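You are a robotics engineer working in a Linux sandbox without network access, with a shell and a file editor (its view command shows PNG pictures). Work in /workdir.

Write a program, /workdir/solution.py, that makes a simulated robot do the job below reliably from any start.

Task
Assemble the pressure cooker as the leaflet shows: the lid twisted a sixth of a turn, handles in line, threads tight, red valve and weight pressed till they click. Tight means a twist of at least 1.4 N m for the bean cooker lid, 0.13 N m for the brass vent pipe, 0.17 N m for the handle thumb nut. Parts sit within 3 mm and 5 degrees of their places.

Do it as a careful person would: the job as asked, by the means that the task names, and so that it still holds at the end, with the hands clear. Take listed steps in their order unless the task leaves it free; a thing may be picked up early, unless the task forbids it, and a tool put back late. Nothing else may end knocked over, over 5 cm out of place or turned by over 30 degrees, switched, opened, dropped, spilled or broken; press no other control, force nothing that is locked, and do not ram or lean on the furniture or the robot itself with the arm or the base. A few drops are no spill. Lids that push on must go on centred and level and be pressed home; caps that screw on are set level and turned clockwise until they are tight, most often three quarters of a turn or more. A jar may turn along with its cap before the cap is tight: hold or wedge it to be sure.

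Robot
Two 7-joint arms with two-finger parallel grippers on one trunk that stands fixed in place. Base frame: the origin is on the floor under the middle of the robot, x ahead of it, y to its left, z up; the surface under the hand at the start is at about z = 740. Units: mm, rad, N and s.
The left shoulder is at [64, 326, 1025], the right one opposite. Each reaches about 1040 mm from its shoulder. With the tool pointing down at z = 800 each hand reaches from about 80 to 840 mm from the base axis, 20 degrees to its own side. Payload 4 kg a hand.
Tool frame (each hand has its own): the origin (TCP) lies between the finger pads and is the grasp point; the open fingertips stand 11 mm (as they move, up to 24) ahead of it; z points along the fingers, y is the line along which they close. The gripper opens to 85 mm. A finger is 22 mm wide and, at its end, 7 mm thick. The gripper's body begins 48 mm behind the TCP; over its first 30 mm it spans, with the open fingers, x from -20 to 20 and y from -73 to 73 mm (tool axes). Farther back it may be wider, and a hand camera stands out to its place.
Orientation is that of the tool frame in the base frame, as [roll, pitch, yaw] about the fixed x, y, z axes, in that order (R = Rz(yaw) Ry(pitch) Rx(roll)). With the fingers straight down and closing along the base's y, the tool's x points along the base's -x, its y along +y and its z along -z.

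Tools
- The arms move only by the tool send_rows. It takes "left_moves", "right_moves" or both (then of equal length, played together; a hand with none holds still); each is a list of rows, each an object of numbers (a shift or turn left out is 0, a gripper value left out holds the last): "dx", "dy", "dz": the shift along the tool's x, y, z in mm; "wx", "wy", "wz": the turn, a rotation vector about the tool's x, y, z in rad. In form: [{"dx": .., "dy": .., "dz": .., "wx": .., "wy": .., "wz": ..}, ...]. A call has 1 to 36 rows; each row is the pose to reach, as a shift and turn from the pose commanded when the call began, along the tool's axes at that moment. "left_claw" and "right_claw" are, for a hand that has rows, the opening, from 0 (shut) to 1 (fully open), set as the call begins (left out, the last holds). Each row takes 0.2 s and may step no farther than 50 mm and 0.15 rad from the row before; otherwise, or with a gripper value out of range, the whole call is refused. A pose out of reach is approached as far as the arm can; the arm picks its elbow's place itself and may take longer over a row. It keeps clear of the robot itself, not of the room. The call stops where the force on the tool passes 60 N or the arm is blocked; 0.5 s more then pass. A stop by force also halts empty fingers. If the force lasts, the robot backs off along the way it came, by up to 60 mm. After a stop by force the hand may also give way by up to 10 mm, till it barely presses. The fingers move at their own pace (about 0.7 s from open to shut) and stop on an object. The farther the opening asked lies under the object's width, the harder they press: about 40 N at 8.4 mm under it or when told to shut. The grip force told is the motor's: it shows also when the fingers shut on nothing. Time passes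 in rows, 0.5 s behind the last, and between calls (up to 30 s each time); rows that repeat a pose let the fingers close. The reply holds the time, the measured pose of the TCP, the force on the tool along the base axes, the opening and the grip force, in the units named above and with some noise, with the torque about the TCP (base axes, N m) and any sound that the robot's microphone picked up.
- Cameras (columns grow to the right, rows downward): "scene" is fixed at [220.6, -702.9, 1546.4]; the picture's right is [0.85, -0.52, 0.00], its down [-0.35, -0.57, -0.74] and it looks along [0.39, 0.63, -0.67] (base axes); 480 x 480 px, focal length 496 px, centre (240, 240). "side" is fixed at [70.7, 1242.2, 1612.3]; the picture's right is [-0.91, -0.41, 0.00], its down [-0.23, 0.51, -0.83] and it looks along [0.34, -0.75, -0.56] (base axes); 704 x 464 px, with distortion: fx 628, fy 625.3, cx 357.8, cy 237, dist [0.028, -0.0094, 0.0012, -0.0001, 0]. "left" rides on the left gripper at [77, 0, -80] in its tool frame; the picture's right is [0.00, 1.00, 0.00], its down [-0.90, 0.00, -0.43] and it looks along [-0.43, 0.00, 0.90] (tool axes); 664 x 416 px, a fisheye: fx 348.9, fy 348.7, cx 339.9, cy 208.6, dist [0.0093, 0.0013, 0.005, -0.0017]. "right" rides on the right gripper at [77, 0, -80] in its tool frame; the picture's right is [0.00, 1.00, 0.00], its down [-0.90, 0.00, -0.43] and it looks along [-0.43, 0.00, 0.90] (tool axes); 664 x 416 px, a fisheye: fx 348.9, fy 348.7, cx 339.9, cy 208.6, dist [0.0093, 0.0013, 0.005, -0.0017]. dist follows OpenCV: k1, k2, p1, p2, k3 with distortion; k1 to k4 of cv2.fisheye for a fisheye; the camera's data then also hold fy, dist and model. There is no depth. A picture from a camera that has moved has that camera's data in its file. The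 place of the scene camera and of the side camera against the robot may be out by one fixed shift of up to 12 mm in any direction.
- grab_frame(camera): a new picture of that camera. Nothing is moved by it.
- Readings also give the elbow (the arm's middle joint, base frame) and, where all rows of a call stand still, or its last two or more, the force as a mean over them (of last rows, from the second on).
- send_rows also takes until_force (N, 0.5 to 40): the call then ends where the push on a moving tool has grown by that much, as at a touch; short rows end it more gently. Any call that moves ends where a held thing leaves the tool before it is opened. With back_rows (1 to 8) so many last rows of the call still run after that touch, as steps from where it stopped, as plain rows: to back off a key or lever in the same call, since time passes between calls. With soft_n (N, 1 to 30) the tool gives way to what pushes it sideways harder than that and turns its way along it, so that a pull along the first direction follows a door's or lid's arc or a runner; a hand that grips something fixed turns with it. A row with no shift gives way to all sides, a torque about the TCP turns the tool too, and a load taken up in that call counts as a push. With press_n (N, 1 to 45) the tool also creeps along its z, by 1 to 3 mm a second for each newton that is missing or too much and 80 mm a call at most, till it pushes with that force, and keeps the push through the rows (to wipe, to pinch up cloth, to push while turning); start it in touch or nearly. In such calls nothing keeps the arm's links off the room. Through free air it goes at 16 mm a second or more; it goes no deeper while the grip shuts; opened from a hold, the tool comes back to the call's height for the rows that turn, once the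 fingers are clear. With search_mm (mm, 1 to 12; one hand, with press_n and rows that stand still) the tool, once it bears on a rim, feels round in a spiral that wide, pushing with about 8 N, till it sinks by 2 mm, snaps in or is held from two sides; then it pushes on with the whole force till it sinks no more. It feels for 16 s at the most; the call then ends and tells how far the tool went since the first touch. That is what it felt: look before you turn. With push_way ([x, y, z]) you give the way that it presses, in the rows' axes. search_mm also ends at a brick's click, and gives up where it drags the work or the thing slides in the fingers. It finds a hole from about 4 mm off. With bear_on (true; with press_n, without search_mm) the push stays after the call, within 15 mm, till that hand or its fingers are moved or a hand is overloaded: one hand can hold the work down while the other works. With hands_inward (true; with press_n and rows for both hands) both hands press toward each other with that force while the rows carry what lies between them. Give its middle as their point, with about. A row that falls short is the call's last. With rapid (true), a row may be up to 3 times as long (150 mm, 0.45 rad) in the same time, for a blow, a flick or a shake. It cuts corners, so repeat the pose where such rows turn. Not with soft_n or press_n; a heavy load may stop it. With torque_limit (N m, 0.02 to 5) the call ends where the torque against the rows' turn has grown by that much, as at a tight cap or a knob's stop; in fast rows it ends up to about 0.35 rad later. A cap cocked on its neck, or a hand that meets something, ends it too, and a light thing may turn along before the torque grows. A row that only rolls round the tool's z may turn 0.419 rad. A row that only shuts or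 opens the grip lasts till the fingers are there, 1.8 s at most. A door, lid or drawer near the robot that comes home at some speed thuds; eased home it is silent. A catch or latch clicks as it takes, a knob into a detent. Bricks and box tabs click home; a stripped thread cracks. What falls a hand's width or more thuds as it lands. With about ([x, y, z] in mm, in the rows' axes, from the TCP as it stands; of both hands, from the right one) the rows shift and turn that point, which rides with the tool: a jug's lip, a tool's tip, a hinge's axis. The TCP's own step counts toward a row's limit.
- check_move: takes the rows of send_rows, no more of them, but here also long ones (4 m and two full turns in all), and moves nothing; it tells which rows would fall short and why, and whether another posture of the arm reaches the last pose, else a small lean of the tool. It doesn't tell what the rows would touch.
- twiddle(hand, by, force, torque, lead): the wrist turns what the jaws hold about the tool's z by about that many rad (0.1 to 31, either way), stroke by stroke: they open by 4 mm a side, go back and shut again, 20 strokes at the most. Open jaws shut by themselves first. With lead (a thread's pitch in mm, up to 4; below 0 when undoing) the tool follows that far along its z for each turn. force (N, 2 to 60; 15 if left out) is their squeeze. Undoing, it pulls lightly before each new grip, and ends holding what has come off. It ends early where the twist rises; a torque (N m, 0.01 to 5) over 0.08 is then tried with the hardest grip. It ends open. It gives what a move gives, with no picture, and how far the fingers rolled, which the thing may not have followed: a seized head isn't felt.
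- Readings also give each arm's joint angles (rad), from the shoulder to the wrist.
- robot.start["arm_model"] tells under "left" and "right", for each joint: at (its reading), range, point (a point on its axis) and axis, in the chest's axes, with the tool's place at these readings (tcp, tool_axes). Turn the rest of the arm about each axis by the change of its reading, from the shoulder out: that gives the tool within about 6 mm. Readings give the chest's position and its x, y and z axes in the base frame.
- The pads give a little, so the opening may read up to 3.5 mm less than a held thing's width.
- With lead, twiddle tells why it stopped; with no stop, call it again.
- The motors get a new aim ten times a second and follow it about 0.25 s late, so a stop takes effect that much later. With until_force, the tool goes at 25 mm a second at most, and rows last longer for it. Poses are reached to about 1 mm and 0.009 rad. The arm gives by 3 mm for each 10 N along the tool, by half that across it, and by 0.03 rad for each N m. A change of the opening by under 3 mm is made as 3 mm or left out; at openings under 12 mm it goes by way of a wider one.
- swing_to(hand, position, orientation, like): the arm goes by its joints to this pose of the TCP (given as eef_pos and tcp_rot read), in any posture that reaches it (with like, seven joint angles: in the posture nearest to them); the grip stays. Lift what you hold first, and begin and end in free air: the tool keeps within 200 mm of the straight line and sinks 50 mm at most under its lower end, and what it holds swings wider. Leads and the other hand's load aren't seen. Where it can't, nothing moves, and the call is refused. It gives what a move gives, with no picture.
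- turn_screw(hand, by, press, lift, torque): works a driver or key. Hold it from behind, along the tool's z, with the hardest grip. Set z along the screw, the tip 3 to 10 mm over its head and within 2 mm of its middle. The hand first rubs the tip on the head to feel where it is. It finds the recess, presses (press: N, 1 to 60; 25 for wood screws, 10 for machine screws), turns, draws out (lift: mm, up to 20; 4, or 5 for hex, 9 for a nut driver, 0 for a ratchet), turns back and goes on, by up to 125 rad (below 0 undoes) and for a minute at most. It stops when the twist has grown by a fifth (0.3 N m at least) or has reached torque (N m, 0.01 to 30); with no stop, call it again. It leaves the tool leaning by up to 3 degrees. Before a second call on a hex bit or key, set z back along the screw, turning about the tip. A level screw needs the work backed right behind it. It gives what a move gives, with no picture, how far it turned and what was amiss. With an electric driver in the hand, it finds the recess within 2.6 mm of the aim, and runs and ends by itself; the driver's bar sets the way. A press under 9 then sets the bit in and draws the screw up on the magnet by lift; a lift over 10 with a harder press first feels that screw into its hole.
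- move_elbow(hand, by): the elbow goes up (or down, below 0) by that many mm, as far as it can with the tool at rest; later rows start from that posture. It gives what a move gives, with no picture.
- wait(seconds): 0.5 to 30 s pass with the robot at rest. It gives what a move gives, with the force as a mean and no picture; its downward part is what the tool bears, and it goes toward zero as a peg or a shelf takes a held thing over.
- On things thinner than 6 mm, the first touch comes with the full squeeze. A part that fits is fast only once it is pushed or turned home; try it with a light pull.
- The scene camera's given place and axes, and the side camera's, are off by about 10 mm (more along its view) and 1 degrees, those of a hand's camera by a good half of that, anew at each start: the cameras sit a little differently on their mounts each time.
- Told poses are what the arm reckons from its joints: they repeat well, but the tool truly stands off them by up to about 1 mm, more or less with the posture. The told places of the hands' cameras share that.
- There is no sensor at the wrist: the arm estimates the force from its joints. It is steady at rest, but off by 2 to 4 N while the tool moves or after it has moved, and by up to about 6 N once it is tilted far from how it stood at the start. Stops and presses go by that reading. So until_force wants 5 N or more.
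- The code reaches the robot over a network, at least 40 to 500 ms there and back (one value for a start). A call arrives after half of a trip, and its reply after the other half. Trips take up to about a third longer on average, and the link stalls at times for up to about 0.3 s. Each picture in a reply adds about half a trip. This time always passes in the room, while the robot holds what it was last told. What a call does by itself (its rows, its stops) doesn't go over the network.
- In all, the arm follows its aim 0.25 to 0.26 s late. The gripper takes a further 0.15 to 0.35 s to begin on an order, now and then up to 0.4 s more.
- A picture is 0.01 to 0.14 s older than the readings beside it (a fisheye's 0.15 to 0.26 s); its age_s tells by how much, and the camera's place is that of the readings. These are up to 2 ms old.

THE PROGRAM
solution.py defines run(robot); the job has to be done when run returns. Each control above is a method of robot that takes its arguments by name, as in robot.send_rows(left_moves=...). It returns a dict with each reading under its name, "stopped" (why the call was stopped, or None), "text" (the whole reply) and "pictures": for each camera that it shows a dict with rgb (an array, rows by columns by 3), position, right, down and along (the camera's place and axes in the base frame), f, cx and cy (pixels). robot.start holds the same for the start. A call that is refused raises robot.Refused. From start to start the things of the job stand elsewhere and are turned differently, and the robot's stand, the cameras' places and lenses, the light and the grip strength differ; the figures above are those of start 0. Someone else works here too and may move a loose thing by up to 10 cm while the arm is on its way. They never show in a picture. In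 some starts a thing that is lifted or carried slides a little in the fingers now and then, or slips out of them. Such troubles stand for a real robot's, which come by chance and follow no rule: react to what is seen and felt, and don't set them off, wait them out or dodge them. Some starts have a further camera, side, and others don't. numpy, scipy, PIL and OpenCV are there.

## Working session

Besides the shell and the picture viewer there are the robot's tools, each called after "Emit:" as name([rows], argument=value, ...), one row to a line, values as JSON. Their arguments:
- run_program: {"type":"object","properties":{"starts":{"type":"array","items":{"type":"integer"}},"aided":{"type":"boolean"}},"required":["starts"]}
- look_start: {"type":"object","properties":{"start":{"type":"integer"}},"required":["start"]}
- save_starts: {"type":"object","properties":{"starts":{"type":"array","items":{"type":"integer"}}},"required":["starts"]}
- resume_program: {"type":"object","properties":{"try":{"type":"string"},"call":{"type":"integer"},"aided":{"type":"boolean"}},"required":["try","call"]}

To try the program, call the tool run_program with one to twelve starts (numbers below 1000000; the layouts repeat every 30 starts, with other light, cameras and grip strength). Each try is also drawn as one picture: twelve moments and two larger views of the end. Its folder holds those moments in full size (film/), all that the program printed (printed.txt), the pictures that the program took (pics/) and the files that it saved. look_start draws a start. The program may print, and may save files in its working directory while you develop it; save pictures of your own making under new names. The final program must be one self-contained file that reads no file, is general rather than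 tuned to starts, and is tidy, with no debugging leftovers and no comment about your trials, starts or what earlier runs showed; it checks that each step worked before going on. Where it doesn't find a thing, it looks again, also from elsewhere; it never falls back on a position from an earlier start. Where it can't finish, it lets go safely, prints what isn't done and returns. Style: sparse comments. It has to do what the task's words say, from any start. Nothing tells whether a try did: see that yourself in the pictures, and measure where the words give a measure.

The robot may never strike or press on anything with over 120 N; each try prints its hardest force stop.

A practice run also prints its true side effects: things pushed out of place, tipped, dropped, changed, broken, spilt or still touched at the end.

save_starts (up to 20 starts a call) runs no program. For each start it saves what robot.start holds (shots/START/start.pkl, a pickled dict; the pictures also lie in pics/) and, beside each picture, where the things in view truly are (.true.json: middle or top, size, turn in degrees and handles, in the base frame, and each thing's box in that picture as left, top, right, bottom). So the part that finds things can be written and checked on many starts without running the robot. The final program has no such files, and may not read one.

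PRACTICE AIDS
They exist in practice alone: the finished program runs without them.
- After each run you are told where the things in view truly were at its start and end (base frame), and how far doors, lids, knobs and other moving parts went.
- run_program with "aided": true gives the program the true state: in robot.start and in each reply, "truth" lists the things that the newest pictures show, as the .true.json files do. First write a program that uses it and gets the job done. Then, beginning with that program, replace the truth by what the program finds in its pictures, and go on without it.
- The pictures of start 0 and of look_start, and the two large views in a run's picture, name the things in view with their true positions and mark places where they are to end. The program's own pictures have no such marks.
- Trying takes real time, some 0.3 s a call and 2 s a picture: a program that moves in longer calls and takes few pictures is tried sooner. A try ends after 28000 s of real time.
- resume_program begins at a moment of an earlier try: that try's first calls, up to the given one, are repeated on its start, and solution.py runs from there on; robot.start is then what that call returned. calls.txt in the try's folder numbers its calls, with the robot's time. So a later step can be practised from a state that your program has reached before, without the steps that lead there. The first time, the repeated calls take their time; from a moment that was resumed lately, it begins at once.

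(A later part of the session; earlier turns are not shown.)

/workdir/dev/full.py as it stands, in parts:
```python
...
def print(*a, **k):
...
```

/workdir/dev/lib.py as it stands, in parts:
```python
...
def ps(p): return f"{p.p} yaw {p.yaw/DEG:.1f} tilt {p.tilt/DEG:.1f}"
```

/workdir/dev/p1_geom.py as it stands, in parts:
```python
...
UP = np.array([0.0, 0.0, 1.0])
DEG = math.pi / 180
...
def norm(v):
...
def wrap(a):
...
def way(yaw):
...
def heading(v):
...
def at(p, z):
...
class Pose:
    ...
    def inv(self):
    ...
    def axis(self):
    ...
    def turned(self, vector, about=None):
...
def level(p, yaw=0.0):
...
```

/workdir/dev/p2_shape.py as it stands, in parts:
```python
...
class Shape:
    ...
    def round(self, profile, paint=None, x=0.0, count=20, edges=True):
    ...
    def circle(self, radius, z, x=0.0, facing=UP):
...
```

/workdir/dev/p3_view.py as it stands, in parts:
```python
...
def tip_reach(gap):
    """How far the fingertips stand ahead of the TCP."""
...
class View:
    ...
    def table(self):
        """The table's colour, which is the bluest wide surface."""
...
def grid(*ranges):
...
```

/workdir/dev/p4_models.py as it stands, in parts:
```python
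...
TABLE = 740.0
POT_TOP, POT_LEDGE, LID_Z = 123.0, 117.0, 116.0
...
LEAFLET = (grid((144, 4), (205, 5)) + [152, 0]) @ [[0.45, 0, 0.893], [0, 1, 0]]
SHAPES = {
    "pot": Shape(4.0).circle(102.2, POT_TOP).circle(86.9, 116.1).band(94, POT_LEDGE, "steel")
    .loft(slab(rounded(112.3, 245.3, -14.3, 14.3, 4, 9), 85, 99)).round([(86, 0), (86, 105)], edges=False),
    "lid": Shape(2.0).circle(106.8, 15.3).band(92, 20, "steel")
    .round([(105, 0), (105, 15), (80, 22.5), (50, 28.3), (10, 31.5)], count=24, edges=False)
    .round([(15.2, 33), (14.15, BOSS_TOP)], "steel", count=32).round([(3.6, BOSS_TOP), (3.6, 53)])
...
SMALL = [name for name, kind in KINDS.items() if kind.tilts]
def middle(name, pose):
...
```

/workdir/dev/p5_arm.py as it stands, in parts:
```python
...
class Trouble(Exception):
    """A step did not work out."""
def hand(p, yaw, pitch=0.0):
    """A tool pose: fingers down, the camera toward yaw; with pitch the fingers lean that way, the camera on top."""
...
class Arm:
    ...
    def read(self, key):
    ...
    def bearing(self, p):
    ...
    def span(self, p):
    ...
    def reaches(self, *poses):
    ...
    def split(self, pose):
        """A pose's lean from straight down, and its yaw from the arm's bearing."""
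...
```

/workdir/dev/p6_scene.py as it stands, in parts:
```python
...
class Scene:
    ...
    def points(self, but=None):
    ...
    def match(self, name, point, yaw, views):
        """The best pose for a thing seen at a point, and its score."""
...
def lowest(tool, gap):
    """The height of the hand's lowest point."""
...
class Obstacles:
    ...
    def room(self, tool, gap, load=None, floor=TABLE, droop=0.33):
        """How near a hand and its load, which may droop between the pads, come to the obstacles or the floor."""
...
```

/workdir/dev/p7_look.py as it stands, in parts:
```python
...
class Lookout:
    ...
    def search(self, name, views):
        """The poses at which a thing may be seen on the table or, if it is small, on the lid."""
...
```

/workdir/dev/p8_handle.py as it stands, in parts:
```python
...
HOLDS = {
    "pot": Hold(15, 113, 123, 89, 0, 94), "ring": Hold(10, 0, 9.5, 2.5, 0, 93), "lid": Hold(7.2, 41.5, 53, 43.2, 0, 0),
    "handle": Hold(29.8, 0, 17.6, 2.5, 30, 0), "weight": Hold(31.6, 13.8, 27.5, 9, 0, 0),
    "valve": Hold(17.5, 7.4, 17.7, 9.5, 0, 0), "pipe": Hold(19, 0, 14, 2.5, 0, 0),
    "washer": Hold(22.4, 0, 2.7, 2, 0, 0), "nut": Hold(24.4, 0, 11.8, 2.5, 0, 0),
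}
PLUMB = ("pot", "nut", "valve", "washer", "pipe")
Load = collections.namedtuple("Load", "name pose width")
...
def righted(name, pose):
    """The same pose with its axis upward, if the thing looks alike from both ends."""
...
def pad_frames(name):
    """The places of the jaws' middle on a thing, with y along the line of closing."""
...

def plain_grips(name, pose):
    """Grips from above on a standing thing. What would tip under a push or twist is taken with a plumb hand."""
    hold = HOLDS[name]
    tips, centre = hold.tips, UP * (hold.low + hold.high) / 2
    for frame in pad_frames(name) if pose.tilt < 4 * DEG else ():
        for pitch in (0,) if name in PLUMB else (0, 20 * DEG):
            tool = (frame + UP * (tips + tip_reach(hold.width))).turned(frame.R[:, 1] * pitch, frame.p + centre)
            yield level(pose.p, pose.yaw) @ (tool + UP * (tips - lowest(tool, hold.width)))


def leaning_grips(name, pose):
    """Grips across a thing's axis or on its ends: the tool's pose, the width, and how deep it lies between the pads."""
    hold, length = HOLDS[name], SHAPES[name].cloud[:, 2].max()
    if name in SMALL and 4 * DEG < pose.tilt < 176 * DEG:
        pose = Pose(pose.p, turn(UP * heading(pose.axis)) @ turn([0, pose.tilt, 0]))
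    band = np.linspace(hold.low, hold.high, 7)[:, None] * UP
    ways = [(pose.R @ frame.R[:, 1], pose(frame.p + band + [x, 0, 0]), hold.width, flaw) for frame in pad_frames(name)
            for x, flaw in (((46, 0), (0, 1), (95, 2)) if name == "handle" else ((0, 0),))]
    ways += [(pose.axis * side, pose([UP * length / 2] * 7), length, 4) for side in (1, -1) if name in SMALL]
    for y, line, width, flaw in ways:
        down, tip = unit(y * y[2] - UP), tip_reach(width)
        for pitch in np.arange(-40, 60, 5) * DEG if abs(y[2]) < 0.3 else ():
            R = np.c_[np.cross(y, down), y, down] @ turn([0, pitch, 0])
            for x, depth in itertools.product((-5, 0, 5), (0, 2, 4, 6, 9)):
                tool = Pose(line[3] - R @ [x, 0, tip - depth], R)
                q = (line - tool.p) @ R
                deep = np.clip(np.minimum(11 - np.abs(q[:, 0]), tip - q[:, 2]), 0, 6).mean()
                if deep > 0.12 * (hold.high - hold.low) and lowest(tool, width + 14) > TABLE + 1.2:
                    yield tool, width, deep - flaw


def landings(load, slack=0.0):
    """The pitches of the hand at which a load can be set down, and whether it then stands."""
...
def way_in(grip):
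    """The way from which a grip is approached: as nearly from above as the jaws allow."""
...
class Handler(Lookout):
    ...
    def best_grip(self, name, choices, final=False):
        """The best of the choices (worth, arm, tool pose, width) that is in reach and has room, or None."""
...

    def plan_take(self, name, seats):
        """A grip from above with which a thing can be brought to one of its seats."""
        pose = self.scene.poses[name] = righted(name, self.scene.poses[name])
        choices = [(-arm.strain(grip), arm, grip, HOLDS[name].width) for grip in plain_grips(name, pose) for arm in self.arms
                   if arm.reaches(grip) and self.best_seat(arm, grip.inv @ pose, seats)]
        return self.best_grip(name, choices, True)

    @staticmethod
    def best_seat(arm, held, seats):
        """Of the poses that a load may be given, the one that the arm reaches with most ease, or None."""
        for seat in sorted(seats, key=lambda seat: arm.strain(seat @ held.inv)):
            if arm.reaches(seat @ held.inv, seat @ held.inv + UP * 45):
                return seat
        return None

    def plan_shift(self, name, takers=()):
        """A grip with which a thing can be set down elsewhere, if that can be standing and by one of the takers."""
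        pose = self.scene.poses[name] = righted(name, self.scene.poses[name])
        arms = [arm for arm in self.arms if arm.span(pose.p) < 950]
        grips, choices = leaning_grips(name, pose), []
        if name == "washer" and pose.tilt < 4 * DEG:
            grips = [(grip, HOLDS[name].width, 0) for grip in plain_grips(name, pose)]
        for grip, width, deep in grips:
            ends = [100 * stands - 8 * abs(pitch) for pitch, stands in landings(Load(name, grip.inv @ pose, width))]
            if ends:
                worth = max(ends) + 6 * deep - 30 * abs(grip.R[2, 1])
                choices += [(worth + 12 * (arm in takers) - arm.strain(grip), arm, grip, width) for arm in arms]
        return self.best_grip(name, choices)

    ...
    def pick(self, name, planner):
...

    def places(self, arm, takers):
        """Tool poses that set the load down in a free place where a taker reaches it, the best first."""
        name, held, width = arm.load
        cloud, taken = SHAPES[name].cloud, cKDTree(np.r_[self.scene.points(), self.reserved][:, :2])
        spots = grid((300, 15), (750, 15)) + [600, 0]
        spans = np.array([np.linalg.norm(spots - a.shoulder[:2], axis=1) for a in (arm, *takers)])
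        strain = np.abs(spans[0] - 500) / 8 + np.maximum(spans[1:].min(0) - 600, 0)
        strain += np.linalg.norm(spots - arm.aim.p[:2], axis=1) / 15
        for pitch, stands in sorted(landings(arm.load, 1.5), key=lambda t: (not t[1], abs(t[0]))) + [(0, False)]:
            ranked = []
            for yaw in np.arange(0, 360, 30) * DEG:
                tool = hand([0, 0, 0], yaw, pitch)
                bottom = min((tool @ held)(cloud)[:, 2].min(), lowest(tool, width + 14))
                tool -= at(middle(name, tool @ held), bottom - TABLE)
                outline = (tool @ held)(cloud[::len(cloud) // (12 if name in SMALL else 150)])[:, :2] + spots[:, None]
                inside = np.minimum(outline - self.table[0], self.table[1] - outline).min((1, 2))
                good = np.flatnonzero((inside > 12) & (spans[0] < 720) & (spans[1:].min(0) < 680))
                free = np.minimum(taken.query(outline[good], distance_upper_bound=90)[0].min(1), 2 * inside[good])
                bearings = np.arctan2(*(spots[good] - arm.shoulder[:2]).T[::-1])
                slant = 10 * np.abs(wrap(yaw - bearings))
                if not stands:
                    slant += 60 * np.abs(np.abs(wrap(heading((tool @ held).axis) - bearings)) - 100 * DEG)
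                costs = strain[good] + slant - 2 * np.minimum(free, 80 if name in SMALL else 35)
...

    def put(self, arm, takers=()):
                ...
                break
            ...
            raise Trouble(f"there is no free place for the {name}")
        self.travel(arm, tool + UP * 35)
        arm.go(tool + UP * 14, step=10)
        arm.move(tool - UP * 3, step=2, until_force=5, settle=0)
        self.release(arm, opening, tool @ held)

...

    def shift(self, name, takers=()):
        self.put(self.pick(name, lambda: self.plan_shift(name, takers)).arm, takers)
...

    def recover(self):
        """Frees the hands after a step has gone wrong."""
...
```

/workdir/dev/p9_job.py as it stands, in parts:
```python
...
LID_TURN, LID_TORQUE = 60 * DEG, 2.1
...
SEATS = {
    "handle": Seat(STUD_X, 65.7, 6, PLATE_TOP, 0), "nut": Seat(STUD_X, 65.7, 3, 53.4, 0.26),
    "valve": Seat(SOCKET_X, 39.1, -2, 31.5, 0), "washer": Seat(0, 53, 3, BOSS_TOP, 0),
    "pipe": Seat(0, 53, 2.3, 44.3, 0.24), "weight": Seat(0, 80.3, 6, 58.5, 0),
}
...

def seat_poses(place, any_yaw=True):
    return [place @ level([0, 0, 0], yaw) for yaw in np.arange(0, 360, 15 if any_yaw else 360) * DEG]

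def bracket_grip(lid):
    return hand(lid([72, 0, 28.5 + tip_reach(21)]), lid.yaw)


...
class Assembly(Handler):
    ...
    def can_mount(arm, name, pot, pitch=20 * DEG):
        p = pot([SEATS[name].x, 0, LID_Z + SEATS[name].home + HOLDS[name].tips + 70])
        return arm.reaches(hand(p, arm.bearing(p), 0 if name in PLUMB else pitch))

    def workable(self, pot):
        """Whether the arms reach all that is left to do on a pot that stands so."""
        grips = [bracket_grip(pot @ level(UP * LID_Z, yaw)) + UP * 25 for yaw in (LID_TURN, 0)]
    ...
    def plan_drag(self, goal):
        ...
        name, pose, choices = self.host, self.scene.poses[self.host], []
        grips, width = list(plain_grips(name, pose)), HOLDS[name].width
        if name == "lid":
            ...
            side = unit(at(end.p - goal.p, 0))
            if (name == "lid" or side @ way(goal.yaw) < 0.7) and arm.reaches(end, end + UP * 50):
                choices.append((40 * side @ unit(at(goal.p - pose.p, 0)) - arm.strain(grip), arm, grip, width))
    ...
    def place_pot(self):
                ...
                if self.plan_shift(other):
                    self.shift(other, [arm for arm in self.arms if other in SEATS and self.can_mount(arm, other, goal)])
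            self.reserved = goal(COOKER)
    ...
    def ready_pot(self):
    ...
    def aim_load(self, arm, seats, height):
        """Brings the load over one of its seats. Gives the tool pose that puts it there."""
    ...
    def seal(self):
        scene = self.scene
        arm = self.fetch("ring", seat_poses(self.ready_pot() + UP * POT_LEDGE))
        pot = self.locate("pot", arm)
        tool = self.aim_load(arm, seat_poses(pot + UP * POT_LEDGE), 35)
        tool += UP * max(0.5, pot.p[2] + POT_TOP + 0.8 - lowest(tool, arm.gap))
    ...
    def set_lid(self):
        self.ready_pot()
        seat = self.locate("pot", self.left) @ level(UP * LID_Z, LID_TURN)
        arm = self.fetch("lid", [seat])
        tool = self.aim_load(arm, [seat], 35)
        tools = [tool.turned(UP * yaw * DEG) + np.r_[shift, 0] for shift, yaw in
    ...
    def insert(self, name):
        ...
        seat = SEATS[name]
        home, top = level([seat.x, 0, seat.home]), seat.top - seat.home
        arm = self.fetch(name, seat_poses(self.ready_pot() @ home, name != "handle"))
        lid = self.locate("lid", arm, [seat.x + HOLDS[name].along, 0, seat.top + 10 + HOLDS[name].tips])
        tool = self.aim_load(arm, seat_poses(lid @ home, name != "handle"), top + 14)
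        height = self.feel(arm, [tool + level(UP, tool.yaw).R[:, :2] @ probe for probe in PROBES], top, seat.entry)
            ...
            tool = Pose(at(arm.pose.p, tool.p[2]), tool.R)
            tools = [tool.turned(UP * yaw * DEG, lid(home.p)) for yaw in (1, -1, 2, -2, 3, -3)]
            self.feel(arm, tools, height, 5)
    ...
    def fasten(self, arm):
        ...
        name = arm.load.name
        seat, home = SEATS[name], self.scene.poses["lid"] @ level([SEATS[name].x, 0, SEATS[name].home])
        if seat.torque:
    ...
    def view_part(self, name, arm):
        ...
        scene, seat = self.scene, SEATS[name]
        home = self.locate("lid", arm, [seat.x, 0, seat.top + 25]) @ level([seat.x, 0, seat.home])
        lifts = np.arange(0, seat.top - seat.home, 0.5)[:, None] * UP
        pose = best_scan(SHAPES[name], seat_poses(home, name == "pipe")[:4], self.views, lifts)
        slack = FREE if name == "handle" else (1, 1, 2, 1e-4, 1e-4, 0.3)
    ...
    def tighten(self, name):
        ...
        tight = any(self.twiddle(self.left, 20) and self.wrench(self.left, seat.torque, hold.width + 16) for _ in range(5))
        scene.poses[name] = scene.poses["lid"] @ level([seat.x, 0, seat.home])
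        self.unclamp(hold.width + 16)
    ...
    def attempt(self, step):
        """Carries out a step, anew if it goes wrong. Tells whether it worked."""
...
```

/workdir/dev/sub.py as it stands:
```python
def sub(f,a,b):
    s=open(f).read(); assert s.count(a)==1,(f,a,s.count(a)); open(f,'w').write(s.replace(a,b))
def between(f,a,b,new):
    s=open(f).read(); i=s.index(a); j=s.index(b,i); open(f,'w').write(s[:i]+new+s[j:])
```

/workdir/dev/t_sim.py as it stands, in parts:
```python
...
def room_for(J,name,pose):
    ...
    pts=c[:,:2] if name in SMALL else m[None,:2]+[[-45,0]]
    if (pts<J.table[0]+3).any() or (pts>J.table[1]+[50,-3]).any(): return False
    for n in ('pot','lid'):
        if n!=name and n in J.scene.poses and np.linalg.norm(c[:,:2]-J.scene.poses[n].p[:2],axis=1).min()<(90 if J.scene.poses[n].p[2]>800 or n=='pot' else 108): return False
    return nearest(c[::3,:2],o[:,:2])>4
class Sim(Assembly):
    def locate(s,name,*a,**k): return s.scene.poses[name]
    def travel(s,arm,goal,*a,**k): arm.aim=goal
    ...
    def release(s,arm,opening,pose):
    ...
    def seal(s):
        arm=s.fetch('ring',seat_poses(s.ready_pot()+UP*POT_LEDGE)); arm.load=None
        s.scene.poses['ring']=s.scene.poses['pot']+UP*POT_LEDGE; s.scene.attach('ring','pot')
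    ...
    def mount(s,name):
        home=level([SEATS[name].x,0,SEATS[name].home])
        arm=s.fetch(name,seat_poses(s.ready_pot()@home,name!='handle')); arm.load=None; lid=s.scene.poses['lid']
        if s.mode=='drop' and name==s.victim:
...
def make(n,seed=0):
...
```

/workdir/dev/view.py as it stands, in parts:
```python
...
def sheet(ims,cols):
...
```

View /tmp/a.png

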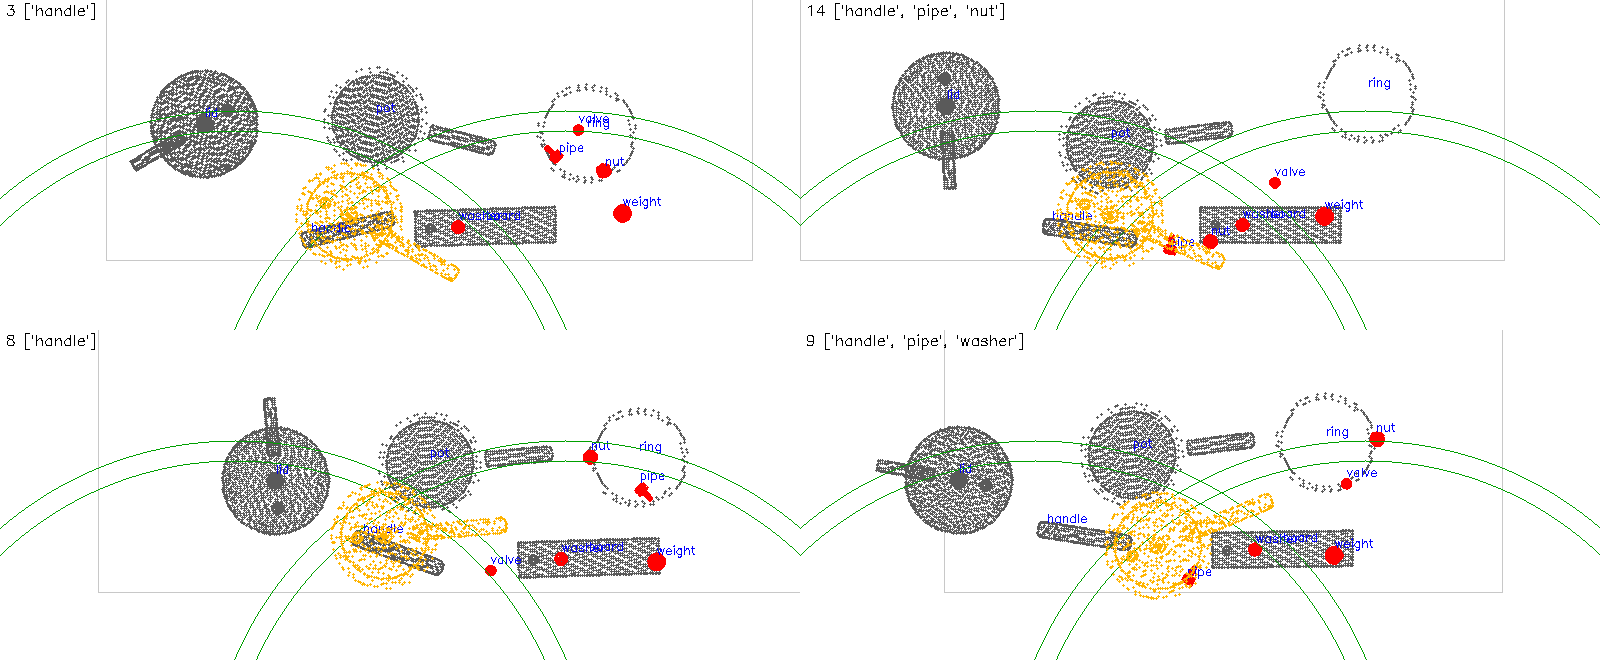

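```bash
cd /workdir/dev; cat > /tmp/ed.py <<'E'
exec(open('/workdir/dev/sub.py').read())
f='p8_handle.py'
between(f,'def plain_grips','\n\ndef leaning_grips','''def plain_grips(name):
    """Grips from above on a standing thing, in its frame. What would tip under a push or twist gets a plumb hand."""
    hold = HOLDS[name]
    tips, centre = hold.tips, UP * (hold.low + hold.high) / 2
    for frame, pitch in itertools.product(pad_frames(name), (0,) if name in PLUMB else (0, 20 * DEG)):
        tool = (frame + UP * (tips + tip_reach(hold.width))).turned(frame.R[:, 1] * pitch, frame.p + centre)
        yield tool + UP * (tips - lowest(tool, hold.width))
''')
between(f,'    def plan_take','    @staticmethod\n    def best_seat','''    def ways_to(self, name, seats):
        """The arms and grips from above with which a thing can be brought to one of its seats."""
        return [(arm, grip) for arm in self.arms for grip in plain_grips(name) if self.best_seat(arm, grip.inv, seats)]

    def plan_take(self, name, ways):
        pose = self.scene.poses[name] = righted(name, self.scene.poses[name])
        grips = [(arm, level(pose.p, pose.yaw) @ grip) for arm, grip in ways if pose.tilt < 4 * DEG]
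        return self.best_grip(name, [(-arm.strain(grip), arm, grip, HOLDS[name].width) for arm, grip in grips], True)

''')
between(f,'    def plan_shift','        for grip, width, deep in grips:','''    def plan_shift(self, name, ways=()):
        """A grip with which a thing can be set down elsewhere, standing if that can be."""
        pose = self.scene.poses[name] = righted(name, self.scene.poses[name])
        arms, takers = [arm for arm in self.arms if arm.span(pose.p) < 950], dict(ways)
        grips, choices = leaning_grips(name, pose), []
        if name == "washer" and pose.tilt < 4 * DEG:
            grips = [(level(pose.p) @ grip, HOLDS[name].width, 0) for grip in plain_grips(name)]
''')
between(f,'    def places(self','        self.travel(arm, tool + UP * 35)','''    def places(self, arm, pitch, takers):
        """Tool poses of a pitch that set the load down in a free place near one of the takers, the best first."""
        name, held, width = arm.load
        cloud, taken = SHAPES[name].cloud, cKDTree(np.r_[self.scene.points(), self.reserved][:, :2])
        spots, ranked = grid((300, 15), (750, 15)) + [600, 0], []
        spans = np.array([np.linalg.norm(spots - a.shoulder[:2], axis=1) for a in (arm, *takers)])
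        strain = np.abs(spans[0] - 500) / 8 + np.maximum(spans[1:].min(0) - 600, 0)
        strain += np.linalg.norm(spots - arm.aim.p[:2], axis=1) / 15
        for yaw in np.arange(0, 360, 30) * DEG:
            tool = hand([0, 0, 0], yaw, pitch)
            bottom = min((tool @ held)(cloud)[:, 2].min(), lowest(tool, width + 14))
            tool -= at(middle(name, tool @ held), bottom - TABLE)
            outline = (tool @ held)(cloud[::len(cloud) // (12 if name in SMALL else 150)])[:, :2] + spots[:, None]
            inside = np.minimum(outline - self.table[0], self.table[1] - outline).min((1, 2))
            good = np.flatnonzero((inside > 12) & (spans[0] < 720) & (spans[1:].min(0) < 720))
            free = np.minimum(taken.query(outline[good], distance_upper_bound=90)[0].min(1), 2 * inside[good])
            bearings = np.arctan2(*(spots[good] - arm.shoulder[:2]).T[::-1])
            slant = 10 * np.abs(wrap(yaw - bearings))
            if abs((tool @ held).axis[2]) < 0.7:
                slant += 60 * np.abs(np.abs(wrap(heading((tool @ held).axis) - bearings)) - 100 * DEG)
            costs = strain[good] + slant - 2 * np.minimum(free, 80 if name in SMALL else 35)
            ranked += [(cost, tool + at(spots[k], 0)) for cost, k, f in zip(costs, good, free) if f > 8]
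        return [tool for _, tool in sorted(ranked, key=lambda t: t[0])[:2000]]

    def can_go_on(self, name, pose, ways, obstacles):
        """Whether a thing that is put so can be taken by one of the ways or, if it lies, be stood up."""
        pose = righted(name, pose)
        grips = [(arm, level(at(pose.p, TABLE), pose.yaw) @ grip) for arm, grip in ways[::1 + len(ways) // 12]]
        if pose.axis[2] < 0.7:
            grips = [(arm, hand(at(middle(name, pose), TABLE + 26), heading(pose.axis * side), pitch * DEG))
                     for arm in self.arms for side, pitch in ((1, -35), (-1, 55))]
        return any(arm.reaches(grip, grip + UP * 25 + way(arm.bearing(grip.p)) * 6)
                   and all(obstacles.room(grip + UP * rise, HOLDS[name].width + 16, floor=0) > 10 for rise in (0, 50, 100))
                   for arm, grip in grips)

    def plan_put(self, arm, ways):
        """Where to set the load down: standing if that can be, and then so that the job can go on with it."""
        name, held, width = arm.load
        obstacles = Obstacles(np.r_[self.scene.points(), self.reserved])
        options = [(not stands, any_place, abs(pitch), pitch) for pitch, stands in landings(arm.load, 1.5)
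                   for any_place in (False, True) if any_place or ways or not stands]
        for lies, any_place, _, pitch in sorted(options) + [(True, True, 0, 0)]:
            for tool in self.places(arm, pitch, [arm] if lies or any_place else list(dict(ways))):
                if (arm.reaches(tool, tool + UP * 50)
                        and all(obstacles.room(tool + UP * rise, width + 14, arm.load, 0, 0) > 7 for rise in (0, 40, 80))
                        and (any_place or self.can_go_on(name, tool @ held, ways, obstacles))):
                    if ways and any_place and not lies and abs(pitch) < 0.3:
                        self.stuck.add(name)
                    return tool
        raise Trouble(f"there is no free place for the {name}")

    def put(self, arm, ways=()):
        tool, (_, held, width) = self.plan_put(arm, ways), arm.load
''')
sub(f,"        self.release(arm, opening, tool @ held)","        self.release(arm, width + 14, tool @ held)")
between(f,'    def shift(self','    def recover','''    def shift(self, name, ways=()):
        self.put(self.pick(name, lambda: self.plan_shift(name, ways)).arm, ways)

    def fetch(self, name, seats):
        """Takes a thing from straight above, after standing it up within reach if need be. Gives the arm."""
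        ways = self.ways_to(name, seats)
        for _ in range(6):
            if not ways or name in self.stuck:
                break
            plan = self.pick(name, lambda: self.plan_take(name, ways) or self.plan_shift(name, ways))
            if plan.final:
                return plan.arm
            self.put(plan.arm, ways)
        self.stuck.add(name)
        raise Trouble(f"the {name} could not be brought within reach")

''')
f='p9_job.py'
between(f,'def seat_poses','\n\ndef bracket_grip','''def seat_poses(name, place):
    """The poses in which a thing is at home on a pot or, if it belongs on the lid, on a lid."""
    if name == "lid":
        return [place @ level(UP * LID_Z, LID_TURN)]
    home = UP * POT_LEDGE if name == "ring" else [SEATS[name].x, 0, SEATS[name].home]
    return [place @ level(home, yaw) for yaw in np.arange(0, 360, 360 if name == "handle" else 15) * DEG]
''')
between(f,'        p = pot([SEATS[name].x, 0, LID_Z','\n    def workable','''        p = pot([SEATS[name].x + HOLDS[name].along, 0, LID_Z + SEATS[name].home + HOLDS[name].tips + 70])
        yaws = (pot.yaw, pot.yaw + math.pi) if name == "handle" else (arm.bearing(p),)
        return any(arm.reaches(hand(p, yaw, lean)) for yaw in yaws for lean in {0, 0 if name in PLUMB else pitch})
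''')
sub(f,"grips, width = list(plain_grips(name, pose)), HOLDS[name].width","grips, width = [level(pose.p, pose.yaw) @ grip for grip in plain_grips(name)], HOLDS[name].width")
sub(f,"self.shift(other, [arm for arm in self.arms if other in SEATS and self.can_mount(arm, other, goal)])","self.shift(other, self.ways_to(other, seat_poses(other, goal + UP * LID_Z * (other in SEATS))))")
sub(f,'self.fetch("ring", seat_poses(self.ready_pot() + UP * POT_LEDGE))','self.fetch("ring", seat_poses("ring", self.ready_pot()))')
sub(f,'self.aim_load(arm, seat_poses(pot + UP * POT_LEDGE), 35)','self.aim_load(arm, seat_poses("ring", pot), 35)')
sub(f,'''        seat = self.locate("pot", self.left) @ level(UP * LID_Z, LID_TURN)
        arm = self.fetch("lid", [seat])
        tool = self.aim_load(arm, [seat], 35)''','''        seats = seat_poses("lid", self.locate("pot", self.left))
        arm = self.fetch("lid", seats)
        tool = self.aim_load(arm, seats, 35)''')
sub(f,'''        home, top = level([seat.x, 0, seat.home]), seat.top - seat.home
        arm = self.fetch(name, seat_poses(self.ready_pot() @ home, name != "handle"))''','''        arm, top = self.fetch(name, seat_poses(name, self.ready_pot())), seat.top - seat.home''')
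sub(f,'seat_poses(lid @ home, name != "handle"), top + 14)','seat_poses(name, lid), top + 14)')
sub(f,"lid(home.p)) for yaw","lid([seat.x, 0, 0])) for yaw")
sub(f,'''        home = self.locate("lid", arm, [seat.x, 0, seat.top + 25]) @ level([seat.x, 0, seat.home])
''','''        homes = seat_poses(name, self.locate("lid", arm, [seat.x, 0, seat.top + 25]))
''')
sub(f,'seat_poses(home, name == "pipe")[:4]','homes[:4 if name == "pipe" else 1]')
sub(f,'''        seat, home = SEATS[name], self.scene.poses["lid"] @ level([SEATS[name].x, 0, SEATS[name].home])''','''        seat, home = SEATS[name], seat_poses(name, self.scene.poses["lid"])[0]''')
sub(f,'''scene.poses[name] = scene.poses["lid"] @ level([seat.x, 0, seat.home])''','''scene.poses[name] = seat_poses(name, scene.poses["lid"])[0]''')
f='t_sim.py'
sub(f,"seat_poses(s.ready_pot()+UP*POT_LEDGE)","seat_poses('ring',s.ready_pot())")
sub(f,"seat_poses(s.ready_pot()@home,name!='handle')","seat_poses(name,s.ready_pot())")
E
python3 /tmp/ed.py; export OMP_NUM_THREADS=1; time python3 t_sim.py 420 "[(n,0) for n in (3,4,6,7,11,24,28,0,22,26,14,9)]"
```

```text
(4, 0) ok 4s 11 l:pot~ [587  26]/-90 r:ring l:lid l:handle r:nut r:valve r:washer r:pipe~ >[ 540 -495]90 r:pipe~ >[ 510 -525] r:pipe r:weight
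(3, 0) ok 14s 14 l:handle~ >[585 300] l:pot~ [567 101]/-119 r:nut~ >[ 540 -555] r:ring l:lid l:handle r:nut r:valve~ >[660 -60] l:valve r:washer r:pipe~ >[ 660 -375]90 r:pipe~ >[ 660 -360] r:pipe r:weight
(6, 0) ok 13s 16 l:handle~ >[540 210] r:pot~ [585  15]/-90 r:nut~ >[ 510 -540] r:ring l:lid l:handle r:nut r:valve~ >[ 615 -420] r:valve r:washer r:pipe~ >[ 645 -450]90 r:pipe~ >[ 630 -420] r:pipe r:weight~ >[ 585 -525]90 r:weight~ >[ 540 -555] r:weight
(11, 0) ok 7s 11 r:handle~ >[ 510 -555] r:pot~ [565  -2]/-70 r:ring l:lid r:handle r:nut r:valve r:washer r:pipe~ >[ 540 -540] r:pipe r:weight
(7, 0) ok 17s 14 r:valve~ >[ 540 -465] l:pot~ [586  24]/-93 r:weight~ >[ 495 -570] r:ring l:lid l:handle r:nut~ >[ 435 -435] r:nut r:valve r:washer r:pipe~ >[ 540 -465]90 r:pipe~ >[ 570 -420] r:pipe r:weight
(24, 0) ok 7s 13 l:handle~ >[555 405] r:pot~ [559   4]/-75 r:ring l:lid l:handle r:nut~ >[ 540 -585] r:nut r:valve r:washer r:pipe~ >[ 615 -525]90 r:pipe~ >[ 480 -585] r:pipe r:weight
(0, 0) ok 8s 14 l:pot~ [554  79]/-82 r:ring l:lid l:handle~ >[555 270] l:handle r:nut r:valve r:washer r:pipe~ >[ 555 -420]90 r:pipe~ >[ 555 -435] r:pipe r:weight~ >[ 555 -420]90 r:weight~ >[ 570 -405] r:weight
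(28, 0) FAIL 20s 36 l:pot~ [562  61]/-89 r:ring l:lid l:handle r:nut r:valve r:washer r:pipe~ >[ 570 -420]90 r:pipe~ >[ 570 -420]90 r:pipe~ >[ 570 -420]90 r:pipe~ >[ 570 -420]90 r:pipe~ >[ 570 -420]90 r:pipe~ >[ 570 -420]90 !pipe could not be brought within reach r:pipe~ >[ 570 -420]90 r:pipe~ >[ 570 -420]90 r:pipe~ >[ 570 -420]90 r:pipe~ >[ 570 -420]90 r:pipe~ >[ 570 -420]90 r:pipe~ >[ 570 -420]90 !pipe could not be brought within reac
(22, 0) ok 24s 15 l:handle~ >[540 210] r:valve~ >[ 495 -495] r:pot~ [572  15]/-75 r:ring l:lid l:handle r:nut r:valve r:washer r:pipe~ >[ 525 -510]90 r:pipe~ >[ 525 -510] r:pipe r:weight~ >[ 555 -510]90 r:weight~ >[ 540 -510] r:weight
(26, 0) ok 17s 15 r:nut~ >[ 525 -525] l:pot~ [560  66]/-90 r:weight~ >[ 465 -615] r:pipe~ >[ 615 -555]90 r:ring l:lid l:handle r:nut r:valve~ >[ 615 -405]90 r:valve~ >[ 585 -390] r:valve r:washer r:pipe~ >[ 540 -525] r:pipe r:weight
(9, 0) ok 15s 14 l:handle~ >[600 300] r:pipe~ >[ 570 -405] r:washer~ >[ 540 -510] l:pot~ [568  84]/-68 r:valve~ >[ 645 -465] r:nut~ >[ 615 -555] r:ring l:lid l:handle r:nut r:valve r:washer r:pipe r:weight
(14, 0) ok 25s 14 l:handle~ >[600 375] l:pipe~ >[540 555]90 r:nut~ >[ 555 -375] l:pot~ [569 180]/-113 r:ring l:lid l:handle r:nut l:valve~ >[555 375] l:valve l:washer l:pipe~ >[540 585] l:pipe r:weight
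12 [0.917, 15.583, 14.203] [ 1.  36.  24.6]
real	1m28.791s
user	2m47.959s
sys	0m0.776s
```

```bash
cd /workdir/dev; cat > /tmp/t.py <<'E'
src=open('/workdir/dev/t_sim.py').read().split("if __name__")[0]; exec(src)
n=int(sys.argv[1]); part=sys.argv[2]
J=make(n)
_rf=Sim.reach_for
def rf(s,name,pl):
    p0=s.scene.poses[name]
    if name==part and s.picks>=int(sys.argv[3]):
        O=Obstacles(s.scene.points(name)); print(ps(p0),p0.axis*100); seen=set()
        for g,w,d in leaning_grips(name,p0):
            L=list(landings(Load(name,g.inv@p0,w)))
            key=(round(g.yaw/DEG),round(math.atan2(g.R[2,0],-g.R[2,2])/DEG),w)
            if any(l[1] for l in L) and key not in seen:
                seen.add(key); print(key,round(d,1),g.p,s.right.reaches(g),s.right.reaches(g+UP*25),[round(O.room(g+UP*r,w+16,floor=0)) for r in (0,45,120)],[(round(a/DEG),b) for a,b in L])
        sys.exit()
    return _rf(s,name,pl)
Sim.reach_for=rf
for st in [J.place_pot,J.seal,J.close]+[functools.partial(J.mount,n) for n in SEATS]: J.attempt(st)
E
export OMP_NUM_THREADS=1; python3 /tmp/t.py 28 pipe 9
```

```text
[ 570.  -431.   749.5] yaw 180.0 tilt 90.0 [  0. 100.  -0.]
(90, -35, 19) 2.4 [ 570.  -407.1  765. ] True True [0, 26, 69] [(55, True), (-35, False)]
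(-90, 50, 19) 2.5 [ 570.  -406.9  763.9] True True [-19, 10, 67] [(-40, True), (50, False)]
(-90, 55, 19) 2.5 [ 570.  -405.7  762.3] True True [-20, -13, 48] [(-35, True), (55, False)]
```

```bash
cd /workdir/dev; cat > /tmp/ed.py <<'E'
exec(open('/workdir/dev/sub.py').read())
f='p8_handle.py'
between(f,'''        pose = righted(name, pose)
        grips = [(arm, level(at(pose.p''','    def plan_put','''        pose, opening, room = righted(name, pose), HOLDS[name].width + 16, 10
        grips = [(arm, level(at(pose.p, TABLE), pose.yaw) @ grip) for arm, grip in ways[::1 + len(ways) // 12]]
        if pose.axis[2] < 0.7:
            tips = [hand(middle(name, pose), heading(pose.axis * side), pitch * DEG) for side, pitch in ((1, -35), (-1, 55))]
            grips, room = [(arm, tip - tip.axis * 22) for arm in self.arms for tip in tips], 25
        return any(arm.reaches(grip, grip + UP * 25 + way(arm.bearing(grip.p)) * 6)
                   and all(obstacles.room(grip + UP * rise, opening, floor=0) > room for rise in (0, 50, 100))
                   for arm, grip in grips)

''')
E
python3 /tmp/ed.py; export OMP_NUM_THREADS=1; time python3 t_sim.py 0 "[(n,s) for s in (0,2) for n in range(30)]"
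```

```text
(2, 2) FAIL 108s 15 l:handle~ >[525 255] r:pot~ [589  24]/-84 r:ring l:lid l:handle r:nut~ >[ 510 -540] r:nut r:valve DROP valve[ 604 -122] !dropped !no grip on valve !no grip on lid !no grip on lid !no grip on lid !no grip on lid !no grip on lid !no grip on lid
(9, 2) ok 61s 21
(13, 2) FAIL 16s 20 l:handle~ >[555 240] r:washer~ >[ 540 -480] l:pot~ [556  49]/-93 r:weight~ >[ 495 -585] r:ring l:lid l:handle r:nut~ >[ 645 -375] r:nut r:valve~ >[ 645 -405]90 r:valve~ >[ 630 -405] r:valve r:washer DROP washer[748 -40] !dropped !no grip on washer !no grip on washer !no grip on washer !no grip on washer !no grip on washer !no grip on washer !no grip on washer
(17, 2) FAIL 42s 19 l:nut~ >[480 585] l:pot~ [596  64]/-87 r:ring l:lid l:handle l:nut l:valve r:washer r:pipe~ >[ 540 -435]90 r:pipe~ >[ 555 -435] r:pipe r:weight DROP weight[579 -86] !dropped !no grip on weight !no grip on lid !no grip on lid !no grip on lid !no grip on lid !no grip on lid !no grip on lid
60 [0.95, 14.017, 17.086] [  1.   21.  107.6]
real	8m35.850s
user	16m51.330s
sys	0m3.508s
```

```bash
cd /workdir/dev; cat > /tmp/ed.py <<'E'
exec(open('/workdir/dev/sub.py').read())
f='p8_handle.py'
sub(f,'''        grips, choices = leaning_grips(name, pose), []
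''','''        grips, choices = list(leaning_grips(name, pose)), []
''')
sub(f,"grips = [(level(pose.p) @ grip, HOLDS[name].width, 0) for grip in plain_grips(name)]","grips += [(level(pose.p) @ grip, HOLDS[name].width, 6) for grip in plain_grips(name)]")
E
python3 /tmp/ed.py; cat > /tmp/t.py <<'E'
src=open('/workdir/dev/t_sim.py').read().split("if __name__")[0]; exec(src)
J=make(int(sys.argv[1]),2)
_pd=Sim.plan_drag
def pd(s,goal):
    p=_pd(s,goal)
    if p is None:
        pose=s.scene.poses['lid']; g=bracket_grip(pose); print(ps(pose),'->',ps(goal),s.scene.joined)
        own=Obstacles(s.scene.cloud('lid')); oth=Obstacles(s.scene.points('lid'))
        print([own.room(g,o) for o in (38,46)],oth.room(g,46),[(a.reaches(g),a.reaches(g+UP*25),a.reaches(g+(goal.p-at(pose.p,740))+UP*50)) for a in s.arms]); sys.exit()
    return p
Sim.plan_drag=pd
for st in [J.place_pot,J.seal,J.close]+[functools.partial(J.mount,n) for n in SEATS]: J.attempt(st)
E
export OMP_NUM_THREADS=1; python3 /tmp/t.py 2 & python3 /tmp/t.py 17; wait
```

```text
Setback: dropped.
Setback: no grip on weight.
[596.3  64.4 856. ] yaw -87.0 tilt 0.0 -> [661.3  77.4 740. ] yaw -87.0 tilt 0.0 {'nut', 'pot', 'washer', 'pipe', 'valve', 'handle', 'ring'}
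[3.7224002243842236, 4.890700649865813] 115.40277602678393 [(True, True, False), (True, True, False)]
Setback: dropped.
Setback: no grip on valve.
[589.2  23.6 856. ] yaw -84.0 tilt 0.0 -> [667.2  75.6 740. ] yaw -84.0 tilt 0.0 {'nut', 'ring', 'pot', 'handle'}
[3.7224002243843373, 4.890700649865813] 115.01887135105036 [(True, True, False), (True, True, False)]
```

```bash
cd /workdir/dev; cat > /tmp/ed.py <<'E'
exec(open('/workdir/dev/sub.py').read())
f='p9_job.py'
sub(f,'''            return False
        screwed =''','''            return False
        if not any(arm.reaches(grips[1]) for arm in self.arms):
            return False
        screwed =''')
sub(f,"arm.reaches(end, end + UP * 50)","arm.reaches(end, end + UP * 25)")
E
python3 /tmp/ed.py; export OMP_NUM_THREADS=1; time python3 t_sim.py 400 "[(2,2),(13,2),(17,2),(9,2)]" | sed 's/.*DROP/DROP/'; timeout 3000 python3 t_sim.py 0 "[(n,s) for s in (1,4,3,6) for n in range(30)]" > /tmp/sim.txt 2>&1 &
```

```text
DROP washer[748 -40] !dropped r:washer~ >[ 660 -300] r:washer r:pipe~ >[ 555 -435] r:pipe r:weight
DROP weight[579 -86] !dropped !no grip on weight r:lid~ [479  90]/-87 r:weight~ >[ 600 -105] r:weight
DROP valve[ 604 -122] !dropped !no grip on valve l:lid~ [667 102]/-84 l:valve r:washer~ >[480 -30] l:washer r:pipe~ >[ 600 -525]90 r:pipe~ >[480 -30] l:pipe l:weight
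DROP nut[660 -95] !dropped !no grip on nut l:lid~ [568 227]/-68 l:nut~ >[555 435] l:nut r:valve~ >[510  45] l:valve r:washer~ >[525  45] l:washer r:pipe~ >[525  45] l:pipe r:weight
4 [1.0, 18.0, 59.379] [  1.   21.  110.4]
real	2m7.741s
user	3m55.041s
sys	0m0.596s
```

```bash
cd /workdir; python3 - <<'E'
import glob,re
for f in sorted(glob.glob('runs/04[4-9]_*/log.txt')):
    L=open(f).read().split('\n'); g=None
    for i,l in enumerate(L):
        if l.startswith('   grip'): g=(i,l.split()[1],re.search(r'\[(.*?)\]',l)[1].split(),'final True' in l)
        if l.startswith('Setback') and ('left the tool' in l or 'slipped' in l or 'not held' in l):
            calls=[x for x in L[g[0]:i] if re.match(r'  #\d+ [\d.]+ send',x)]
            p=re.search(r'p\[(.*?)\]',calls[-1])[1].split(',')
            print(f[5:-8],g[1],g[3],'calls',len(calls),'moved',[round(float(a)-float(b)) for a,b in zip(p,g[2])],'left' if 'left the' in l else l[9:40])
E
```

```text
046_start0 valve False calls 2 moved [1, -10, 52] left
046_start0 valve False calls 3 moved [-15, -9, 33] left
046_start0 washer True calls 5 moved [107, 180, 165] the washer is not held as it wa
046_start1 lid True calls 2 moved [-16, -2, 130] left
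046_start1 pipe True calls 2 moved [17, 153, 205] left
046_start1 weight True calls 2 moved [-9, 94, 176] left
046_start1 weight False calls 1 moved [0, 0, 45] left
046_start10 lid True calls 46 moved [-95, -518, 111] left
046_start11 lid True calls 44 moved [-146, -251, 114] left
046_start12 weight True calls 2 moved [-49, 125, 174] left
046_start12 weight True calls 18 moved [-83, 415, 147] the weight is not held as it wa
046_start13 valve True calls 6 moved [59, 314, 137] left
046_start13 valve False calls 1 moved [0, 0, 45] left
046_start5 ring True calls 2 moved [-53, 96, 111] left
046_start5 lid True calls 1 moved [1, 0, 38] left
046_start5 nut True calls 2 moved [0, 0, 159] left
046_start6 lid True calls 46 moved [-148, -324, 115] left
046_start6 handle True calls 1 moved [0, 0, 45] left
046_start6 pipe False calls 3 moved [-11, -10, 53] left
046_start6 weight False calls 68 moved [21, -115, 260] left
046_start9 lid True calls 45 moved [-119, -469, 115] left
049_start14 handle True calls 12 moved [50, -254, 195] the handle is not held as it wa
049_start16 handle True calls 2 moved [0, 0, 152] left
049_start17 nut True calls 2 moved [72, -382, 166] left
049_start22 pipe False calls 1 moved [-7, -1, 40] left
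```

```bash
sleep 570; cat /tmp/sim.txt
```

```text
(9, 1) FAIL 20s 17 l:handle~ >[600 300] r:pipe~ >[ 570 -405] r:washer~ >[ 540 -510] l:pot~ [568  84]/-68 r:valve~ >[ 645 -465] MOVED nut[ 858 -382] !no grip on nut r:ring l:lid l:handle !no grip on nut !no grip on nut !no grip on nut !no grip on nut !no grip on nut !no grip on nut !no grip on nut !no grip on nut
(19, 1) FAIL 134s 12 l:handle~ >[540 270] l:pot~ [573  72]/-67 r:ring l:lid MOVED handle[499 190] !no grip on handle !no grip on handle !no grip on handle !no grip on handle !no grip on handle !no grip on handle !no grip on handle !no grip on handle
(9, 3) FAIL 19s 17 l:handle~ >[600 300] r:pipe~ >[ 570 -405] r:washer~ >[ 540 -510] l:pot~ [568  84]/-68 r:valve~ >[ 645 -465] MOVED nut[ 872 -309] !no grip on nut r:ring l:lid l:handle !no grip on nut !no grip on nut !no grip on nut !no grip on nut !no grip on nut !no grip on nut !no grip on nut !no grip on nut
```

```bash
sleep 570; cat /tmp/sim.txt
```

```text
(9, 1) FAIL 20s 17 l:handle~ >[600 300] r:pipe~ >[ 570 -405] r:washer~ >[ 540 -510] l:pot~ [568  84]/-68 r:valve~ >[ 645 -465] MOVED nut[ 858 -382] !no grip on nut r:ring l:lid l:handle !no grip on nut !no grip on nut !no grip on nut !no grip on nut !no grip on nut !no grip on nut !no grip on nut !no grip on nut
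(19, 1) FAIL 134s 12 l:handle~ >[540 270] l:pot~ [573  72]/-67 r:ring l:lid MOVED handle[499 190] !no grip on handle !no grip on handle !no grip on handle !no grip on handle !no grip on handle !no grip on handle !no grip on handle !no grip on handle
(9, 3) FAIL 19s 17 l:handle~ >[600 300] r:pipe~ >[ 570 -405] r:washer~ >[ 540 -510] l:pot~ [568  84]/-68 r:valve~ >[ 645 -465] MOVED nut[ 872 -309] !no grip on nut r:ring l:lid l:handle !no grip on nut !no grip on nut !no grip on nut !no grip on nut !no grip on nut !no grip on nut !no grip on nut !no grip on nut
(6, 6) ok 29s 21
(10, 6) FAIL 118s 14 l:handle~ >[555 330] l:pot~ [533 105]/-70 r:ring l:lid l:handle r:nut r:valve DROP valve[651 157] !dropped !no grip on valve !no grip on valve !no grip on valve !no grip on valve !no grip on valve !no grip on valve !no grip on valve
(26, 6) ok 24s 20
(27, 6) FAIL 46s 13 l:handle~ >[555 405] r:valve~ >[480 195] r:pot~ [589  26]/-86 r:ring l:lid l:handle DROP handle[795  51] !dropped !no grip on handle !no grip on handle !no grip on handle !no grip on handle !no grip on handle !no grip on handle !no grip on handle
```

```bash
cut -c1-60 /tmp/sim.txt; pgrep -f t_sim.py | wc -l
```

```text
(9, 1) FAIL 20s 17 l:handle~ >[600 300] r:pipe~ >[ 570 -405]
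(19, 1) FAIL 134s 12 l:handle~ >[540 270] l:pot~ [573  72]/-
(9, 3) FAIL 19s 17 l:handle~ >[600 300] r:pipe~ >[ 570 -405]
(6, 6) ok 29s 21
(10, 6) FAIL 118s 14 l:handle~ >[555 330] l:pot~ [533 105]/-
(26, 6) ok 24s 20
(27, 6) FAIL 46s 13 l:handle~ >[555 405] r:valve~ >[480 195]
(9, 6) FAIL 782s 20 l:handle~ >[600 300] r:pipe~ >[ 570 -405
120 [0.95, 13.967, 22.165] [  1.  21. 782.]
0
```

```bash
cd /workdir/dev; tail -2 /tmp/sim.txt | head -1 | cut -c100-420; cat > /tmp/t.py <<'E'
src=open('/workdir/dev/t_sim.py').read().split("if __name__")[0]; exec(src)
def go(a):
    J=make(*a); global print; print=lambda *x:None
    _rf=Sim.reach_for; cnt=[0]
    def rf(name,pl):
        try: return _rf(J,name,pl)
        except Trouble:
            cnt[0]+=1
            if cnt[0]<2: raise
            im=np.full((330,800,3),255,np.uint8); px=lambda p:(int(400-p[1]/2),int(330-(p[0]-340)/2))
            cv2.rectangle(im,px(J.table[0]),px([1100,J.table[1,1]]),(200,200,200),1)
            for q in J.scene.leaflet(LEAFLET): cv2.circle(im,px(q),1,(200,150,150),-1)
            for n,p in J.scene.poses.items():
                for q in J.scene.cloud(n)[::3]: cv2.circle(im,px(q),1,(90,90,90) if n!=name else (0,0,255),-1)
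            for r in J.arms: cv2.circle(im,px(r.shoulder),355,(0,160,0),1)
            p=J.scene.poses[name]; G=[g for g in leaning_grips(name,p) if list(landings(Load(name,g[0].inv@p,g[1])))]; O=Obstacles(J.scene.points(name))
            R=[g for g in G if any(r.reaches(g[0],g[0]+UP*25) for r in J.arms)]
            rooms=sorted([(round(min(O.room(g[0]+way_in(g[0])*h,g[1]+8,floor=0) for h in (0,20,45,80,120))),round(g[0].yaw/DEG),round(math.atan2(g[0].R[2,0],-g[0].R[2,2])/DEG)) for g in R[::max(1,len(R)//200)]])[-2:]
            cv2.putText(im,f'{a} {name} grips {len(G)} reach {len(R)} room {rooms} tilt {p.tilt/DEG:.0f}',(5,15),0,0.5,(0,0,0),1)
            raise StopIteration(im)
    J.reach_for=rf
    try:
        for st in [J.place_pot,J.seal,J.close]+[functools.partial(J.mount,n) for n in SEATS]: J.attempt(st)
    except StopIteration as e: return e.value
    return np.zeros((330,800,3),np.uint8)
cv2.imwrite('/tmp/a.png',sheet(Pool(2).map(go,eval(sys.argv[1]),1),2))
E
export OMP_NUM_THREADS=1; timeout 550 python3 /tmp/t.py "[(9,1),(19,1),(10,6),(27,6)]"
```

```text
4]/-68 r:valve~ >[ 645 -465] r:nut~ >[ 615 -555] r:ring l:lid l:handle r:nut r:valve r:washer r:pipe DROP pipe[632 -46] !dropped !no grip on pipe !no grip on pipe !no grip on pipe !no grip on pipe !no grip on pipe !no grip on pipe !no grip on pipe
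```

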